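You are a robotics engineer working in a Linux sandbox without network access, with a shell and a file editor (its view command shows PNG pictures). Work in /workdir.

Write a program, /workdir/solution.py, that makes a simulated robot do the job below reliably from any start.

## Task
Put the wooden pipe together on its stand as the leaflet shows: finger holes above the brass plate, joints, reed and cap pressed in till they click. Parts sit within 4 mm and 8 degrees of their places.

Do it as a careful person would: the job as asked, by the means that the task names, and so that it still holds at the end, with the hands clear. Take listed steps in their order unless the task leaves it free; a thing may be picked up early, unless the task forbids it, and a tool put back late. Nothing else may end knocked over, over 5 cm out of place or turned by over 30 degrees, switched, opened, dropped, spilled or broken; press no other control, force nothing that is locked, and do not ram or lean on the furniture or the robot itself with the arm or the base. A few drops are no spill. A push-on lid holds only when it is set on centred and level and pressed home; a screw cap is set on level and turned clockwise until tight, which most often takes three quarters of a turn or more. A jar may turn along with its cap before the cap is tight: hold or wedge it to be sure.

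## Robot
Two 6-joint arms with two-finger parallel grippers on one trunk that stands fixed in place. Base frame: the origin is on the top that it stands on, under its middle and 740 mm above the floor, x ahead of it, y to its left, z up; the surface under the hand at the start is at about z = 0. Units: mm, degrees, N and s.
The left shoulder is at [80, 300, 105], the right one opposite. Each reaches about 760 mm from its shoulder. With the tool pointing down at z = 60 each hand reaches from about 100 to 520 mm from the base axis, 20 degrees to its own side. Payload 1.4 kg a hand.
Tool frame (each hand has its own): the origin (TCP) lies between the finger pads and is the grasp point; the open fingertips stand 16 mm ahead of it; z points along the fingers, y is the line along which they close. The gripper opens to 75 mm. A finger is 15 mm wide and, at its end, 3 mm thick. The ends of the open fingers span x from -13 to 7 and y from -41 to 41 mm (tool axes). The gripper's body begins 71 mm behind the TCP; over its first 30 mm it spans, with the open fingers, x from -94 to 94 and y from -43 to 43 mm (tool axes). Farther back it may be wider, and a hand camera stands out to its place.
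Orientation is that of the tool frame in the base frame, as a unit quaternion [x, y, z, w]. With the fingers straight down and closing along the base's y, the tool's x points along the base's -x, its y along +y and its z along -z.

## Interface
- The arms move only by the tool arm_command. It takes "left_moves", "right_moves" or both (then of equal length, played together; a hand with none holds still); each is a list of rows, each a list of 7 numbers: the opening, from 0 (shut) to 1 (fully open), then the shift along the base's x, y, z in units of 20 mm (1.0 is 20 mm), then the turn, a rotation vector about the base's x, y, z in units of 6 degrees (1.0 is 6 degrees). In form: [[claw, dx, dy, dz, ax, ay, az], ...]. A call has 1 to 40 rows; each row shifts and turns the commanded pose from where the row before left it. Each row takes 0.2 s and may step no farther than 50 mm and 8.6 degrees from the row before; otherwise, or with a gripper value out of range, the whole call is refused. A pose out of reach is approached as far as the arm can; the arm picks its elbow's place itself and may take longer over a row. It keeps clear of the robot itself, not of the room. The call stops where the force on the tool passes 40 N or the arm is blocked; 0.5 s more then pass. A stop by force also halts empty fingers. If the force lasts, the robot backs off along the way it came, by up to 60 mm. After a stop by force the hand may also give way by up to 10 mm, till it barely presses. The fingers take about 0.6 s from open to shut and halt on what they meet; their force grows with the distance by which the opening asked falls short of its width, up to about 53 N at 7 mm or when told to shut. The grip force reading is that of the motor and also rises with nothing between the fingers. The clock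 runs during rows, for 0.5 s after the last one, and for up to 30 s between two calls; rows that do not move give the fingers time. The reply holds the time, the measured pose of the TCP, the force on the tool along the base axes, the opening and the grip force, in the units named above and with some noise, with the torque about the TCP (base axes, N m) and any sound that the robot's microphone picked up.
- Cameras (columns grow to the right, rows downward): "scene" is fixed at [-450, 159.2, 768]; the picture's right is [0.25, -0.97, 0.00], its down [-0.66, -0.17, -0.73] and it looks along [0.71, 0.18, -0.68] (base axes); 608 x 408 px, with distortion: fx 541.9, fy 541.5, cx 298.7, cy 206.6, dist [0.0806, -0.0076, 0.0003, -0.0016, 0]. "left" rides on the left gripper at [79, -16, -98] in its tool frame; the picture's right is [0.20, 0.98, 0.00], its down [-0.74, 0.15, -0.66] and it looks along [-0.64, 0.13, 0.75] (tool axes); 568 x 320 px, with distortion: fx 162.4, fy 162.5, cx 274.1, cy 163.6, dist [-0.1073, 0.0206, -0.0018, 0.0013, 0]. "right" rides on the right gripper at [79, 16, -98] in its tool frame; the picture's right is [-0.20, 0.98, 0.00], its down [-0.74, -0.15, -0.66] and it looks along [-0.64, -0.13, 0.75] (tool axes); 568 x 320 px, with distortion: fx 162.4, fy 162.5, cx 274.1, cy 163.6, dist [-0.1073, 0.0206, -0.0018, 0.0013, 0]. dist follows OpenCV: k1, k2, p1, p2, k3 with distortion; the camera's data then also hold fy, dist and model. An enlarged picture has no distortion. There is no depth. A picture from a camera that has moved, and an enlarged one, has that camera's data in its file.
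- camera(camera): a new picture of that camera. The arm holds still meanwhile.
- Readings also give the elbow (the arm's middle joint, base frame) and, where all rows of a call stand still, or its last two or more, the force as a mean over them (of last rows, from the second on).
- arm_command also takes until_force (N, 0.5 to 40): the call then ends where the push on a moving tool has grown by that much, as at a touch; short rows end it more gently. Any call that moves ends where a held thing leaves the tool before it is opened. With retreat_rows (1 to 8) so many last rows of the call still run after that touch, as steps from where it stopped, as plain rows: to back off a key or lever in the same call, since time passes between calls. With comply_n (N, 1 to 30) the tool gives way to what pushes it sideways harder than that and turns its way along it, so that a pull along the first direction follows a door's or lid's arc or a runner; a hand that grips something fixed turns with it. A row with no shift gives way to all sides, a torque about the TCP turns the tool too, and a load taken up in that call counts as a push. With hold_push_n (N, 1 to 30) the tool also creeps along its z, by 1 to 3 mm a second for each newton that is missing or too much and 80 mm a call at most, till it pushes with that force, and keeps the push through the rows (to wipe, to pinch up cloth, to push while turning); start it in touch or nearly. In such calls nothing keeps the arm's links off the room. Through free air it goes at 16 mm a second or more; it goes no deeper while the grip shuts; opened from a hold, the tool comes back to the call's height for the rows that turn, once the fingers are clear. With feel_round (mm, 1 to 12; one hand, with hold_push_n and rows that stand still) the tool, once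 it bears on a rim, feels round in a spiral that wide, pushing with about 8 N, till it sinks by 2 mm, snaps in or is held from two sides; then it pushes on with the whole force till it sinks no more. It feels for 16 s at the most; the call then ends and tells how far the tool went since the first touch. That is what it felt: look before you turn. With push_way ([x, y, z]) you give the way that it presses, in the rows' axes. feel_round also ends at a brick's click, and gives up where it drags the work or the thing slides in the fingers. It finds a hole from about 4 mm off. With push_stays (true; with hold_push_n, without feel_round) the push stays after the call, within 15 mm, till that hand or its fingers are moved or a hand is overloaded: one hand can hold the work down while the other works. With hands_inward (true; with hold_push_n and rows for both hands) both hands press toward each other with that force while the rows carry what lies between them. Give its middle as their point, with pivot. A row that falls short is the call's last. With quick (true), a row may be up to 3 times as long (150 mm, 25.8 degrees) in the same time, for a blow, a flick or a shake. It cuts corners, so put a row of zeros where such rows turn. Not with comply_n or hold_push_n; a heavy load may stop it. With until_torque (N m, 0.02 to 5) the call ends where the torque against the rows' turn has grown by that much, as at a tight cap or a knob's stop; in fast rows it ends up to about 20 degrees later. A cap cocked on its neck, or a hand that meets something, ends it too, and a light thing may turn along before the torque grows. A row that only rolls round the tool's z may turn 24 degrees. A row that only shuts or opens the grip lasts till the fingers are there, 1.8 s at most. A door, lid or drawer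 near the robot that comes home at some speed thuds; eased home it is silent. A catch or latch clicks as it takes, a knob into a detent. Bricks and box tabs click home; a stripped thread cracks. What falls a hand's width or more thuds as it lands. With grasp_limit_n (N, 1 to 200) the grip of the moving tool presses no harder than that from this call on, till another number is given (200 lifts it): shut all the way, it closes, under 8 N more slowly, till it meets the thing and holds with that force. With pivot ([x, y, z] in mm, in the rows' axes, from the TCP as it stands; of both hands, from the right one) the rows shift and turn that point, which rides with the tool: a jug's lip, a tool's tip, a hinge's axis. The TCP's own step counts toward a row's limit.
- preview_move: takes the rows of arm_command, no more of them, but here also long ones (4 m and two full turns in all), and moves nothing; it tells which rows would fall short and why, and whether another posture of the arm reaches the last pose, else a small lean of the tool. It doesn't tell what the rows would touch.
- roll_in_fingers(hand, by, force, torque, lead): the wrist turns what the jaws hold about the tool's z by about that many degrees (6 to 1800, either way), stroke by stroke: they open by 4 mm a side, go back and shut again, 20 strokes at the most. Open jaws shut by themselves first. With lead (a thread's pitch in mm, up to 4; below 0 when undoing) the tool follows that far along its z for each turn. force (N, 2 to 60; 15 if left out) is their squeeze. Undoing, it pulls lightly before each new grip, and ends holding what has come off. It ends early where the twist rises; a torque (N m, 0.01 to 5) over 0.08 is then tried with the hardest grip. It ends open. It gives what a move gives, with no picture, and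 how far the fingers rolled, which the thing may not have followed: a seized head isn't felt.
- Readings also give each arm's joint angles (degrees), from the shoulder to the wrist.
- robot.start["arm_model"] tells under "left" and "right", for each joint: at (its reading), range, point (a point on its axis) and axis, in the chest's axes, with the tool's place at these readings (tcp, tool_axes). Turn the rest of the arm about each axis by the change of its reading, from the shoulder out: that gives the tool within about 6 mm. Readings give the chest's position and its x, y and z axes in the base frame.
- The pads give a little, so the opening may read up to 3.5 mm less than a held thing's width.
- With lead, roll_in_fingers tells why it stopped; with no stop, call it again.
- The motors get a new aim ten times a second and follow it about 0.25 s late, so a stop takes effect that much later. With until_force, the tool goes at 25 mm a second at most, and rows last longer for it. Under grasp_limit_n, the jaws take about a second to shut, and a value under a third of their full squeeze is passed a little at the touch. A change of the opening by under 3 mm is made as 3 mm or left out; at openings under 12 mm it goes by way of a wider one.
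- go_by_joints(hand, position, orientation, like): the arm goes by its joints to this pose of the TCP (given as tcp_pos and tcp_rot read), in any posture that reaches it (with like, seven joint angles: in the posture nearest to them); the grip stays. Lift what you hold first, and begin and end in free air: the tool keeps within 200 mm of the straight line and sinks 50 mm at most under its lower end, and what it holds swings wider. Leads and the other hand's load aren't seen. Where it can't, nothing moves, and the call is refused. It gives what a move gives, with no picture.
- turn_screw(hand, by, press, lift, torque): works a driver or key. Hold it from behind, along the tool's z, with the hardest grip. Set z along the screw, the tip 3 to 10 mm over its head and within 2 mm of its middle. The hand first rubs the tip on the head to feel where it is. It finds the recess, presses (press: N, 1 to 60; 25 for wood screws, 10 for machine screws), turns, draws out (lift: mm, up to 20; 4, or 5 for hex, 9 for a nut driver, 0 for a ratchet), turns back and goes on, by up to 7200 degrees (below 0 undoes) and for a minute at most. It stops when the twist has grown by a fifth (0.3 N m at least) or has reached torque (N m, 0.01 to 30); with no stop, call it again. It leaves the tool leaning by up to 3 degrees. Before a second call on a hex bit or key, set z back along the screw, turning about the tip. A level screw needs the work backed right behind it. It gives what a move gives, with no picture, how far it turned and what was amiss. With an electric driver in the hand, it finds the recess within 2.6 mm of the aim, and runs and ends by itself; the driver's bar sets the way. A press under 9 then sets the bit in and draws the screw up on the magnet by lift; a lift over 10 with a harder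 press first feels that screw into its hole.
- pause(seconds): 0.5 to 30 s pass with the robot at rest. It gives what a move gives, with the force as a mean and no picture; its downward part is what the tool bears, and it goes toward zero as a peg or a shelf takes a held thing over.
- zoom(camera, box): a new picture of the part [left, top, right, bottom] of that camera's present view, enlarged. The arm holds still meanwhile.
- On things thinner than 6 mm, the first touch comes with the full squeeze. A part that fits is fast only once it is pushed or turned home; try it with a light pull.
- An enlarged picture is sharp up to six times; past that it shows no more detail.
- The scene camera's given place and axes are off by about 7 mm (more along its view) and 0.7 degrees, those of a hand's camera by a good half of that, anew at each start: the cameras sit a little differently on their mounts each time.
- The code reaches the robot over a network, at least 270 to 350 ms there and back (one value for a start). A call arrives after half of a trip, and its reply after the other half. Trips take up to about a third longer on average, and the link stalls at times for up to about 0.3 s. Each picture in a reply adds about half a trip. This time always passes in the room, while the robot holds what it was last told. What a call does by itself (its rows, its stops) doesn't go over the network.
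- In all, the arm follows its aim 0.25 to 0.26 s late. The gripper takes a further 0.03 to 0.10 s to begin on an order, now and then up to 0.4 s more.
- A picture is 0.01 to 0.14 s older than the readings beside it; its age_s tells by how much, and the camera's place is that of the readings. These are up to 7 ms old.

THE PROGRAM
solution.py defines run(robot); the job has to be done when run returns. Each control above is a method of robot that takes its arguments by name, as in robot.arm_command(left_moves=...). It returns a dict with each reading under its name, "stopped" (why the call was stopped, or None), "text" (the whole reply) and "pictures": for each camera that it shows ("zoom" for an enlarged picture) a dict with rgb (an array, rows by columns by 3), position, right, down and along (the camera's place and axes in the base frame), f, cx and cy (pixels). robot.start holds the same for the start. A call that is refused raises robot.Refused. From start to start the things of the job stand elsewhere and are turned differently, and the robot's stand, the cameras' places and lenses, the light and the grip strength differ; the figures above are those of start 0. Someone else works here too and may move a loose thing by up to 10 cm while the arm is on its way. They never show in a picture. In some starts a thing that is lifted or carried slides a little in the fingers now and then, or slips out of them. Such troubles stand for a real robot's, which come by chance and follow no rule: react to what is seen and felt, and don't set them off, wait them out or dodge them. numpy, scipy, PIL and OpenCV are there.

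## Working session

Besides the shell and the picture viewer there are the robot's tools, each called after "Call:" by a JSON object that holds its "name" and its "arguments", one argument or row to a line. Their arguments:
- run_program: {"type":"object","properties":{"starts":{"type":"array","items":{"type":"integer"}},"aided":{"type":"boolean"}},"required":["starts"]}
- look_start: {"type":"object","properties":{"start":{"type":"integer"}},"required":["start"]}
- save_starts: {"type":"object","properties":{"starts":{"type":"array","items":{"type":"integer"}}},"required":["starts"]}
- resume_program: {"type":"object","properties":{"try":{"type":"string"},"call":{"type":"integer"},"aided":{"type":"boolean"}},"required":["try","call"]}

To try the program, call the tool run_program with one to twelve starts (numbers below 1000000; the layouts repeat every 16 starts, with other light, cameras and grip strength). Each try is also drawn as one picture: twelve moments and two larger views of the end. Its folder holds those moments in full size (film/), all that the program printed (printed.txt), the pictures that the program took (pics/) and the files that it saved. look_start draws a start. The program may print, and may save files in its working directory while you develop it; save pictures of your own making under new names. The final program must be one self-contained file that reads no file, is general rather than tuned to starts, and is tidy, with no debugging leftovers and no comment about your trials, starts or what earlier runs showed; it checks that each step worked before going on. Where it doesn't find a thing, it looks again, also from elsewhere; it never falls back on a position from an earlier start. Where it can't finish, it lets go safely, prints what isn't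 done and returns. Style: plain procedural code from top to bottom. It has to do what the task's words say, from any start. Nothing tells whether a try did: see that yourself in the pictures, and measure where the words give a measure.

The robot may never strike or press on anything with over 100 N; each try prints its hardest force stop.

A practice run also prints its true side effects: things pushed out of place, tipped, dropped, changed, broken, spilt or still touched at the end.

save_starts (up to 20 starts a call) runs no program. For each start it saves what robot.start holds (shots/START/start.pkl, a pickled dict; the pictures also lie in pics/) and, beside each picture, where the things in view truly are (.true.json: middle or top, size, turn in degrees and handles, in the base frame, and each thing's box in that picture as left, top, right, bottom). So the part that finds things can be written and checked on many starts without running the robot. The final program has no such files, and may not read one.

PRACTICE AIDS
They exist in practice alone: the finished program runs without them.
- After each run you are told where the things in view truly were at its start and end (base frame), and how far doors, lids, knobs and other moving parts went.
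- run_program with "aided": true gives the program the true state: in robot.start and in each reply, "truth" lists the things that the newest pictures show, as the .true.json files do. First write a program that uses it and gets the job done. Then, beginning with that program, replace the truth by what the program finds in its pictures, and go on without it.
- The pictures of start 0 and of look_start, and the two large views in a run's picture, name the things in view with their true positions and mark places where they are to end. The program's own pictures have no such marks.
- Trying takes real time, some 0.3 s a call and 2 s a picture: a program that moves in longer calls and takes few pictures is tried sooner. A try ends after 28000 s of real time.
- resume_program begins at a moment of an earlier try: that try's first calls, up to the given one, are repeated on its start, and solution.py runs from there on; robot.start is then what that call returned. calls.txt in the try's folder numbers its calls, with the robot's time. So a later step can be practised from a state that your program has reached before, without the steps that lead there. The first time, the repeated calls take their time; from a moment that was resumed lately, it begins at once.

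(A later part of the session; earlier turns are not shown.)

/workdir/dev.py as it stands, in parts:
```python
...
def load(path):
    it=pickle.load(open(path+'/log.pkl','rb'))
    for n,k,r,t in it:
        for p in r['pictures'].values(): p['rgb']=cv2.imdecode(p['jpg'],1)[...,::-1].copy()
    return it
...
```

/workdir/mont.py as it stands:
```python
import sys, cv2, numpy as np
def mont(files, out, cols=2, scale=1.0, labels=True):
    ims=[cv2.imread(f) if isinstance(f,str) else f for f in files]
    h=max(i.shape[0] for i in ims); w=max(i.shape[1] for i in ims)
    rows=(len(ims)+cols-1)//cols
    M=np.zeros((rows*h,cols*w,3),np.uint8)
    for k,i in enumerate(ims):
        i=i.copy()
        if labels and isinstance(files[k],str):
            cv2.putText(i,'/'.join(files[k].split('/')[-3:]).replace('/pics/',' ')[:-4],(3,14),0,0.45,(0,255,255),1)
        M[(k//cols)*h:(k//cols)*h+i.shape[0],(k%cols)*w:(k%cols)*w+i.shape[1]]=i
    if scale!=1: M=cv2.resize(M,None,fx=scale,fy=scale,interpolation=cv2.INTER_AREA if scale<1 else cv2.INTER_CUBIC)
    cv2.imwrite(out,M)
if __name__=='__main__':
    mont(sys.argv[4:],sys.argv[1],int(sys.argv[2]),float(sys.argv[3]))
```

View /workdir/tmp/m.png

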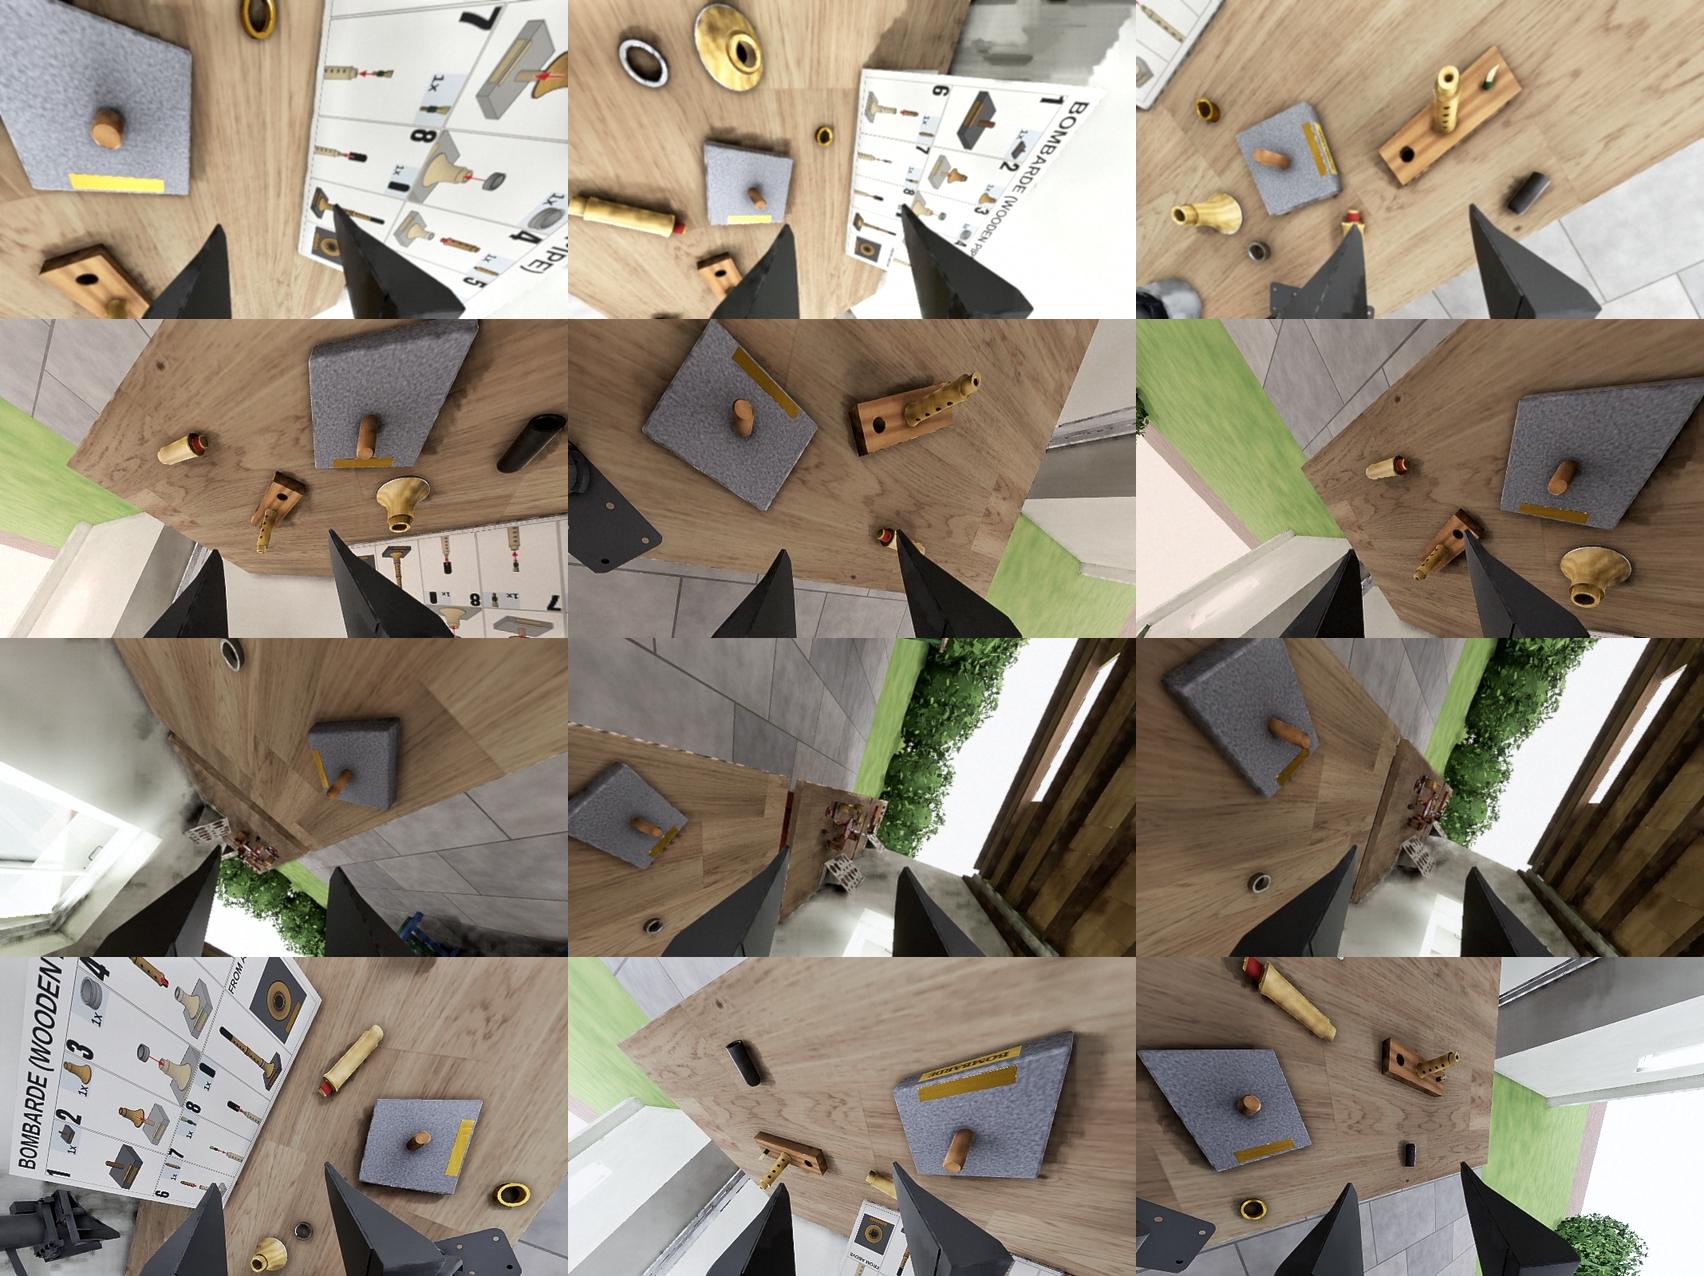

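```bash
cd /workdir; OMP_NUM_THREADS=1 python3 - <<'E'
from dev import *
from mont import mont
for s in (12,8):
    it=load(f'runs/004_start{s}')
    print([(i,t,k['camera'][0]) for i,(n,k,r,t) in enumerate(it) if n=='zoom'])
ims=[]
for s in (12,8,15,4):
    it=load(f'runs/004_start{s}')
    ims+=[r['pictures']['zoom']['rgb'][...,::-1] for n,k,r,t in it if n=='zoom' and 'reed' in t and 'cap' not in t][:2]
    if s in(12,8): ims+=[r['pictures']['zoom']['rgb'][...,::-1] for n,k,r,t in it if n=='zoom' and k['camera']=='scene'][:3]
mont(ims,'tmp/m.png',4,.8)
E
```

```text
[(3, 'gripper', 's'), (6, 'gripper', 's'), (9, 'gripper', 's'), (12, 'gripper', 's'), (17, 'pipe stand', 'l'), (22, 'pipe stand', 'l'), (27, 'pipe bell', 'l'), (32, 'thick pipe joint', 'l'), (37, 'thick pipe joint', 'l'), (42, 'slim pipe joint', 'l'), (47, 'slim pipe joint', 'l'), (52, 'cane reed', 'l'), (57, 'cane reed', 'l'), (62, 'reed cap', 'l'), (67, 'reed cap', 'l'), (72, 'wide ferrule', 'l'), (77, 'wide ferrule', 'l'), (82, 'narrow ferrule', 'l'), (87, 'narrow ferrule', 'l')]
[(3, 'gripper', 's'), (6, 'gripper', 's'), (9, 'gripper', 's'), (12, 'gripper', 's'), (17, 'pipe stand', 'r'), (22, 'pipe stand', 'r'), (27, 'pipe bell', 'r'), (32, 'pipe bell', 'r'), (37, 'thick pipe joint', 'r'), (42, 'thick pipe joint', 'r'), (47, 'slim pipe joint', 'r'), (52, 'slim pipe joint', 'r'), (57, 'cane reed', 'r'), (62, 'cane reed', 'r'), (67, 'reed cap', 'r'), (72, 'reed cap', 'r'), (77, 'wide ferrule', 'r'), (82, 'wide ferrule', 'r'), (87, 'narrow ferrule', 'r'), (92, 'narrow ferrule', 'r')]
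```

View /workdir/tmp/m.png

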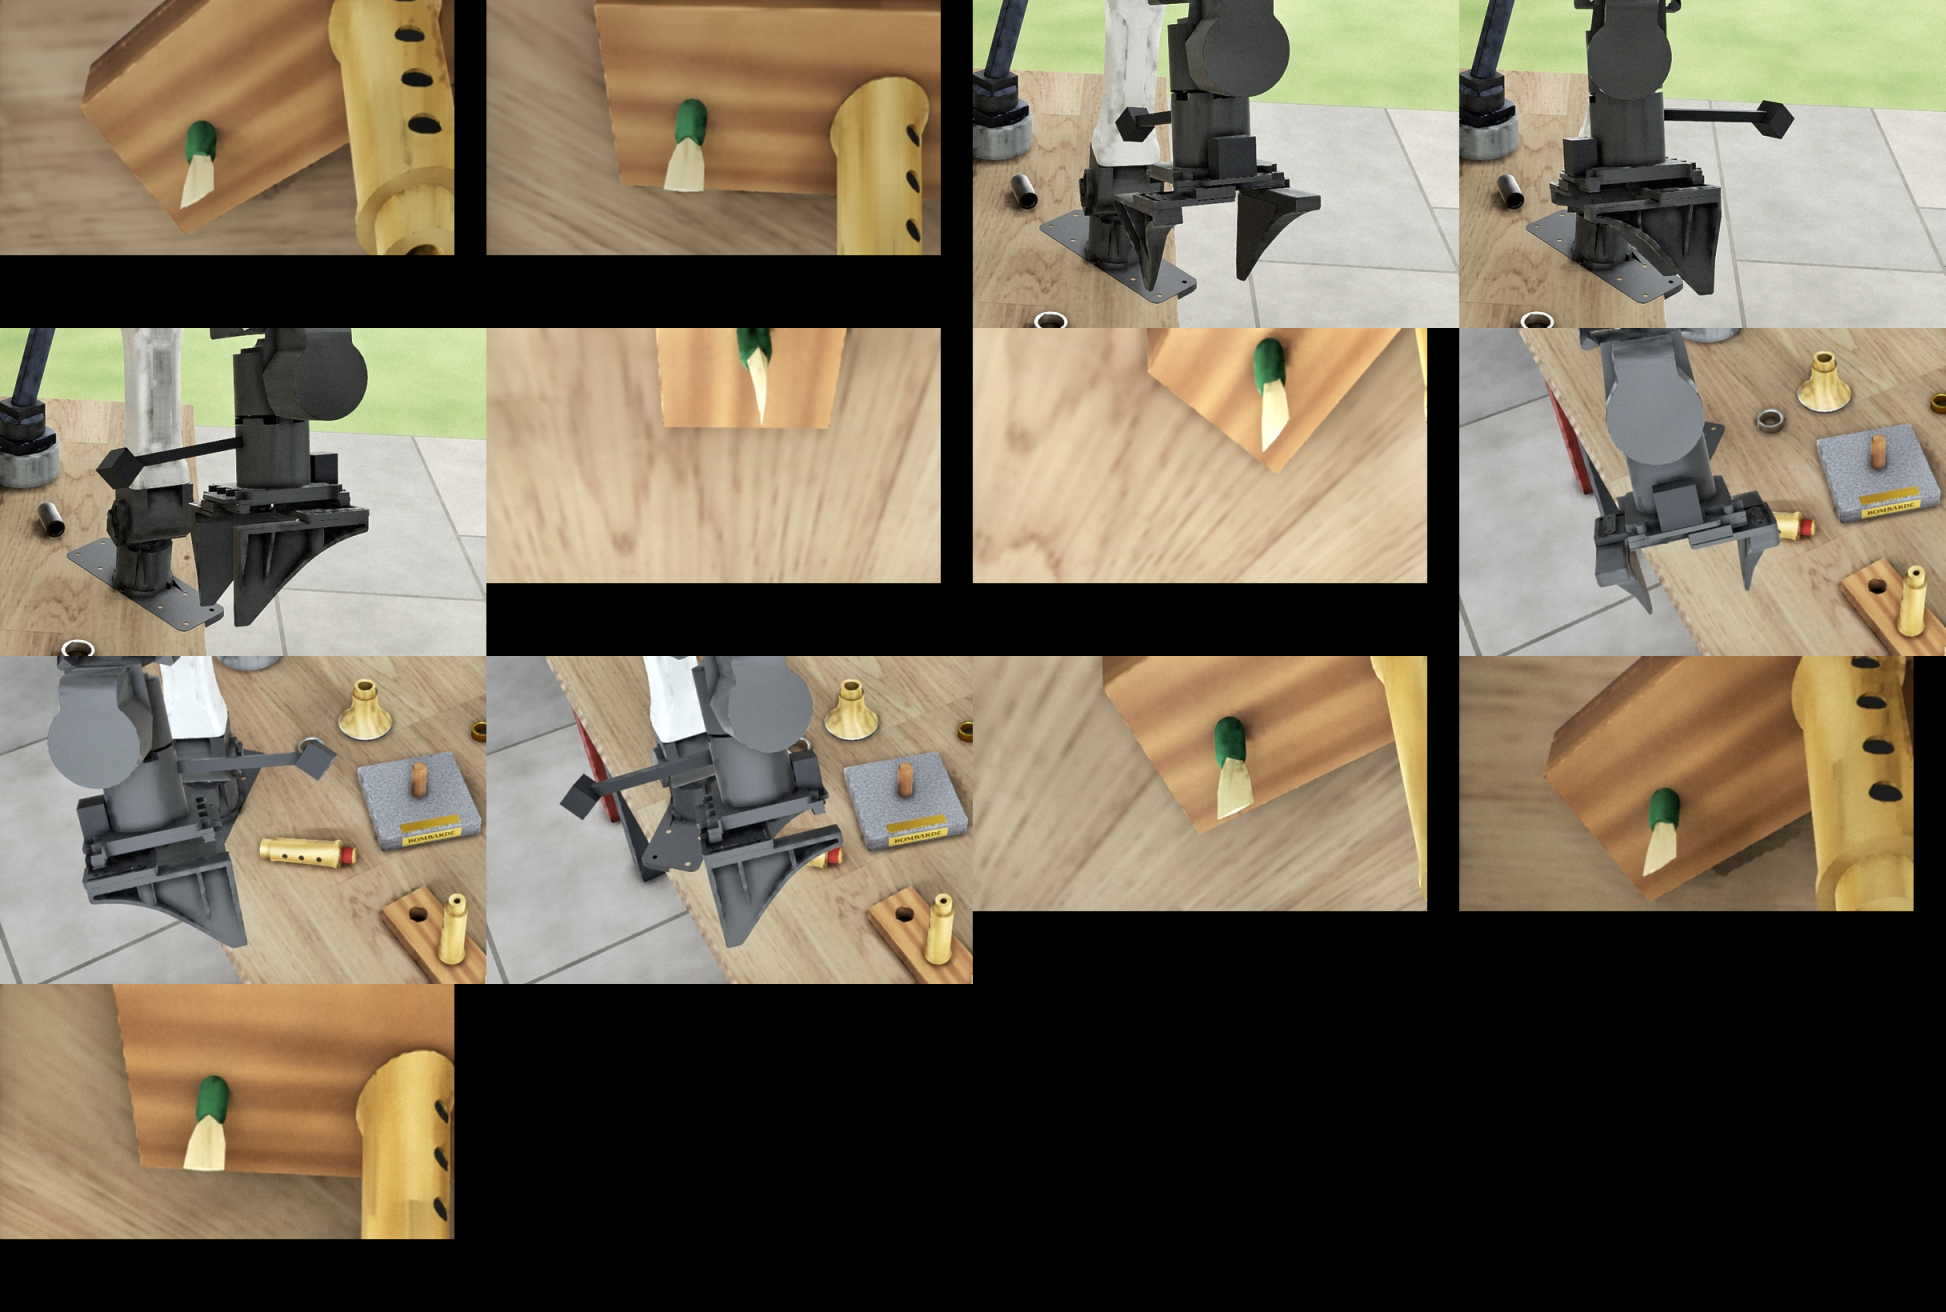

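```bash
mkdir -p /workdir/src; cd /workdir; cat > src/a_head.py <<'E'
"""Put the wooden pipe together on its stand.

The things are found by their colours and outlines. Every outline that is seen
also refines a model of how the arm and the cameras differ from their readings,
and all moves are planned in that corrected frame (z = 0 is the table).
Units: mm, degrees, N. Poses are 4 x 4 matrices; most helpers take stacks of them.
"""
from types import SimpleNamespace

import cv2
import numpy as np
from scipy.spatial import ConvexHull
from scipy.spatial.transform import Rotation

X, Y, Z = 0, 1, 2
UP = np.array([0.0, 0.0, 1.0])


# ---------------------------------------------------------------- geometry

def unit(v):
    return v / np.maximum(np.linalg.norm(v, axis=-1, keepdims=True), 1e-9)


def flip(matrix):
    return np.swapaxes(matrix, -1, -2)


def wrap(angle, period=360):
    return (angle + period / 2) % period - period / 2


def bearing(v):
    return np.degrees(np.arctan2(v[..., 1], v[..., 0]))


def pose(rotation, place):
    place = np.asarray(place, float)
    out = np.zeros(np.broadcast_shapes(rotation.shape[:-2], place.shape[:-1]) + (4, 4))
    out[..., :3, :3], out[..., :3, 3], out[..., 3, 3] = rotation, place, 1
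    return out


def shift(x, y, z):
    return pose(np.eye(3), np.stack(np.broadcast_arrays(x, y, z), -1))


def turn(axis, angle):
    c, s = np.cos(np.radians(angle)), np.sin(np.radians(angle))
    i, j = (axis + 1) % 3, (axis + 2) % 3
    out = np.zeros(np.shape(angle) + (4, 4)) + np.eye(4)
    out[..., i, i], out[..., i, j], out[..., j, i], out[..., j, j] = c, -s, s, c
    return out


def inverse(T):
    back = flip(T[..., :3, :3])
    return pose(back, -(back @ T[..., :3, 3:])[..., 0])


def carry(T, points):
    """Points of the frame T in its parent frame."""
    return np.asarray(points, float) @ flip(T[..., :3, :3]) + T[..., None, :3, 3]


def moved(T, twist):
    """T shifted by twist[:3] and turned about its own origin by twist[3:]."""
    twist = np.asarray(twist, float)
    spin = Rotation.from_rotvec(twist[..., 3:], degrees=True).as_matrix()
    return pose(spin @ T[..., :3, :3], T[..., :3, 3] + twist[..., :3])


def gap(T, start):
    """The twist that moves start to T."""
    spin = Rotation.from_matrix(T[..., :3, :3] @ flip(start[..., :3, :3])).as_rotvec(degrees=True)
    return np.concatenate([T[..., :3, 3] - start[..., :3, 3], spin], -1)


def lever(offset):
    """Maps a twist about a point to the same twist about that point plus offset."""
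    out = np.zeros(offset.shape[:-1] + (6, 6)) + np.eye(6)
    out[..., :3, 3:] = np.radians(flip(np.cross(np.eye(3), offset[..., None, :])))
    return out


def axes_of(T):
    """Maps a twist in the axes of T to its parent's axes."""
    out = np.zeros(T.shape[:-2] + (6, 6))
    out[..., :3, :3] = out[..., 3:, 3:] = T[..., :3, :3]
    return out


def grid(*values):
    return [a.ravel() for a in np.meshgrid(*values, indexing="ij")]


def ring(radius, height, count=12):
    angle = np.arange(count) * 2 * np.pi / count
    return np.c_[radius * np.cos(angle), radius * np.sin(angle), np.full(count, height)]


E
cat > src/b_shapes.py <<'E'
# ---------------------------------------------------------------- the things

def lathe(*profile):
    """A turned solid, from its (radius, height) profile, walked anticlockwise."""
    profile = np.array(profile, float)
    walls = ConvexHull(np.r_[profile, profile * [-1, 1]]).equations
    return {"profile": profile, "walls": walls[walls[:, 0] > -1e-6]}


def block(corners):
    """A convex solid. A ridge holds its two ends and the planes that meet in it."""
    hull = ConvexHull(np.array(corners, float))
    planes = hull.equations
    ridges = [np.r_[hull.points[np.delete(face, k)].ravel(), planes[i], planes[j]]
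              for i, face in enumerate(hull.simplices) for k, j in enumerate(hull.neighbors[i])
              if j > i and planes[i, :3] @ planes[j, :3] < 0.9999]
    return {"planes": np.unique(planes.round(6), axis=0), "ridges": np.array(ridges)}


def mirrored(*corners):
    return [(i * x, j * y, z) for x, y, z in corners for i in (1, -1) for j in (1, -1)]


def slab(x, y, height, bevel):
    levels = [(bevel, bevel, 0), (0, bevel, bevel), (bevel, 0, bevel)]
    levels += [(u, v, height - h) for u, v, h in levels]
    return block(mirrored(*[(x - u, y - v, h) for u, v, h in levels]))


def mark(*corners):
    """The border of a patch on a top face."""
    return {"border": np.array(corners + corners[:1], float)}


def stem(low, high, count=5):
    return np.linspace([0, 0, low], [0, 0, high], count)


def patch(xs, ys, z):
    return np.column_stack(grid(xs, ys, [z]))


def lying(middle, height, tilt=90):
    return shift(0, 0, height) @ turn(Y, tilt) @ shift(0, 0, -middle)
E
cat > t_base.py <<'E'
import re
def build(out='pipe.py'):
    import glob
    s=''.join(open(f).read().rstrip('\n')+'\n\n\n' for f in sorted(glob.glob('/workdir/src/*.py')))
    open('/workdir/'+out,'w').write(s.rstrip('\n')+'\n')
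if __name__=='__main__': build()
E
OMP_NUM_THREADS=1 python3 - <<'E'
import pickle,numpy as np
np.set_printoptions(suppress=True,linewidth=220,precision=2)
o=pickle.load(open('/workdir/tmp/shape.pkl','rb'))
for k,v in o.items(): print(k,v[0].round(2).tolist())
for s in range(16):
    d=pickle.load(open(f'/workdir/shots/{s}/start.pkl','rb'))
    import json
    t={x['name']:x for c in('scene','left','right') for x in json.load(open(f'/workdir/shots/{s}/pics/000_{c}.true.json'))['things']}
    print(s,[t[n]['centre'][:2]+[t[n]['yaw']] if n in t else None for n in('leaflet','pipe stand')],d['pictures']['scene']['position'],d['pictures']['scene']['f'],d['pictures']['scene']['rgb'].shape,d['pictures']['left']['f'],d['pictures']['left']['rgb'].shape)
E
```

```text
pipe bell [[0.0, -0.0], [35.14, -0.0], [35.14, 2.26], [29.09, 8.92], [22.75, 15.42], [17.43, 26.13], [16.55, 36.29], [16.45, 45.66], [16.73, 51.76], [13.23, 51.76], [13.23, 64.0], [10.28, 64.0], [10.28, 40.0], [0.0, 40.0]]
thick pipe joint [[0.0, -0.0], [6.25, -0.0], [8.72, 2.87], [8.72, 17.46], [16.01, 17.46], [16.01, 20.75], [14.37, 26.4], [12.95, 86.48], [13.56, 95.03], [10.56, 95.03], [10.56, 107.0], [8.2, 107.0], [8.2, 80.0], [0.0, 80.0]]
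slim pipe joint [[0.0, 17.0], [14.23, 17.0], [14.23, 17.51], [12.2, 25.83], [11.02, 86.27], [11.69, 94.75], [7.99, 94.75], [7.99, 107.0], [3.98, 107.0], [3.98, 90.0], [0.0, 90.0]]
reed cap [[0.0, 45.0], [8.42, 45.0], [8.42, 1.07], [9.33, -0.0], [12.12, 0.0], [11.83, 47.51], [8.55, 53.0], [0.0, 53.0]]
wide ferrule [[13.5, 0.0], [17.0, 0.0], [17.0, 11.6], [14.12, 11.61], [14.18, 11.71], [14.18, 0.0]]
narrow ferrule [[11.0, 0.0], [14.5, 0.0], [14.5, 11.65], [11.67, 11.65], [11.54, 10.99], [11.54, 0.0]]
0 [[549.0, 69.0, -137.0], [430.0, 289.0, 40.0]] [-450.   159.2  768. ] 541.9 (408, 608, 3) 162.4 (320, 568, 3)
1 [[524.0, 63.0, -138.0], [402.0, 575.0, 90.0]] [ 704.5 1336.9  889.9] 541.9 (408, 608, 3) 162.4 (320, 568, 3)
2 [[453.0, 61.0, -124.0], [388.0, 554.0, 116.0]] [-871.7   87.4 1438.8] 541.9 (408, 608, 3) 162.4 (320, 568, 3)
3 [[415.0, -14.0, -34.0], [228.0, -342.0, 116.0]] [ 503.5 -993.1  768.9] 512.6 (408, 608, 3) 162.4 (320, 568, 3)
4 [[540.0, 73.0, -125.0], [260.0, 452.0, -48.0]] [481.5 923.  886.3] 484.2 (408, 608, 3) 162.4 (320, 568, 3)
5 [[499.0, -82.0, -61.0], [222.0, -395.0, 1.0]] [-311.4  207.2  755.8] 461.3 (408, 608, 3) 162.4 (320, 568, 3)
6 [[542.0, -70.0, -47.0], [494.0, -307.0, 127.0]] [ 390.8 -833.3  881.1] 457.3 (408, 608, 3) 162.4 (320, 568, 3)
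7 [[515.0, -68.0, -46.0], [344.0, -194.0, 119.0]] [  512.5 -1000.7   856.5] 506.1 (408, 608, 3) 162.4 (320, 568, 3)
8 [[560.0, -63.0, -44.0], [299.0, -243.0, 28.0]] [ 425.9 -941.2  768.8] 501.3 (408, 608, 3) 162.4 (320, 568, 3)
9 [[500.0, -123.0, -47.0], [277.0, -254.0, 155.0]] [  393.6 -1028.   1262.9] 541.9 (408, 608, 3) 162.4 (320, 568, 3)
10 [[534.0, -92.0, -47.0], [416.0, -286.0, 42.0]] [ 445.6 -901.8  979.1] 403.8 (408, 608, 3) 162.4 (320, 568, 3)
11 [[449.0, -70.0, -60.0], [312.0, -284.0, -49.0]] [-348.6  143.   727.7] 538.7 (408, 608, 3) 162.4 (320, 568, 3)
12 [None, [302.0, 512.0, 35.0]] [767.2 977.6 654.6] 512.5 (408, 608, 3) 162.4 (320, 568, 3)
13 [[470.0, -91.0, -54.0], [239.0, -344.0, -33.0]] [  400.8 -1512.9  1367.3] 541.9 (408, 608, 3) 162.4 (320, 568, 3)
14 [[476.0, -16.0, -46.0], [277.0, -123.0, 94.0]] [-463.5  -93.4  808.1] 446.2 (408, 608, 3) 162.4 (320, 568, 3)
15 [None, [380.0, -294.0, 4.0]] [ 625.1 -853.6  914.1] 486.6 (408, 608, 3) 162.4 (320, 568, 3)
```

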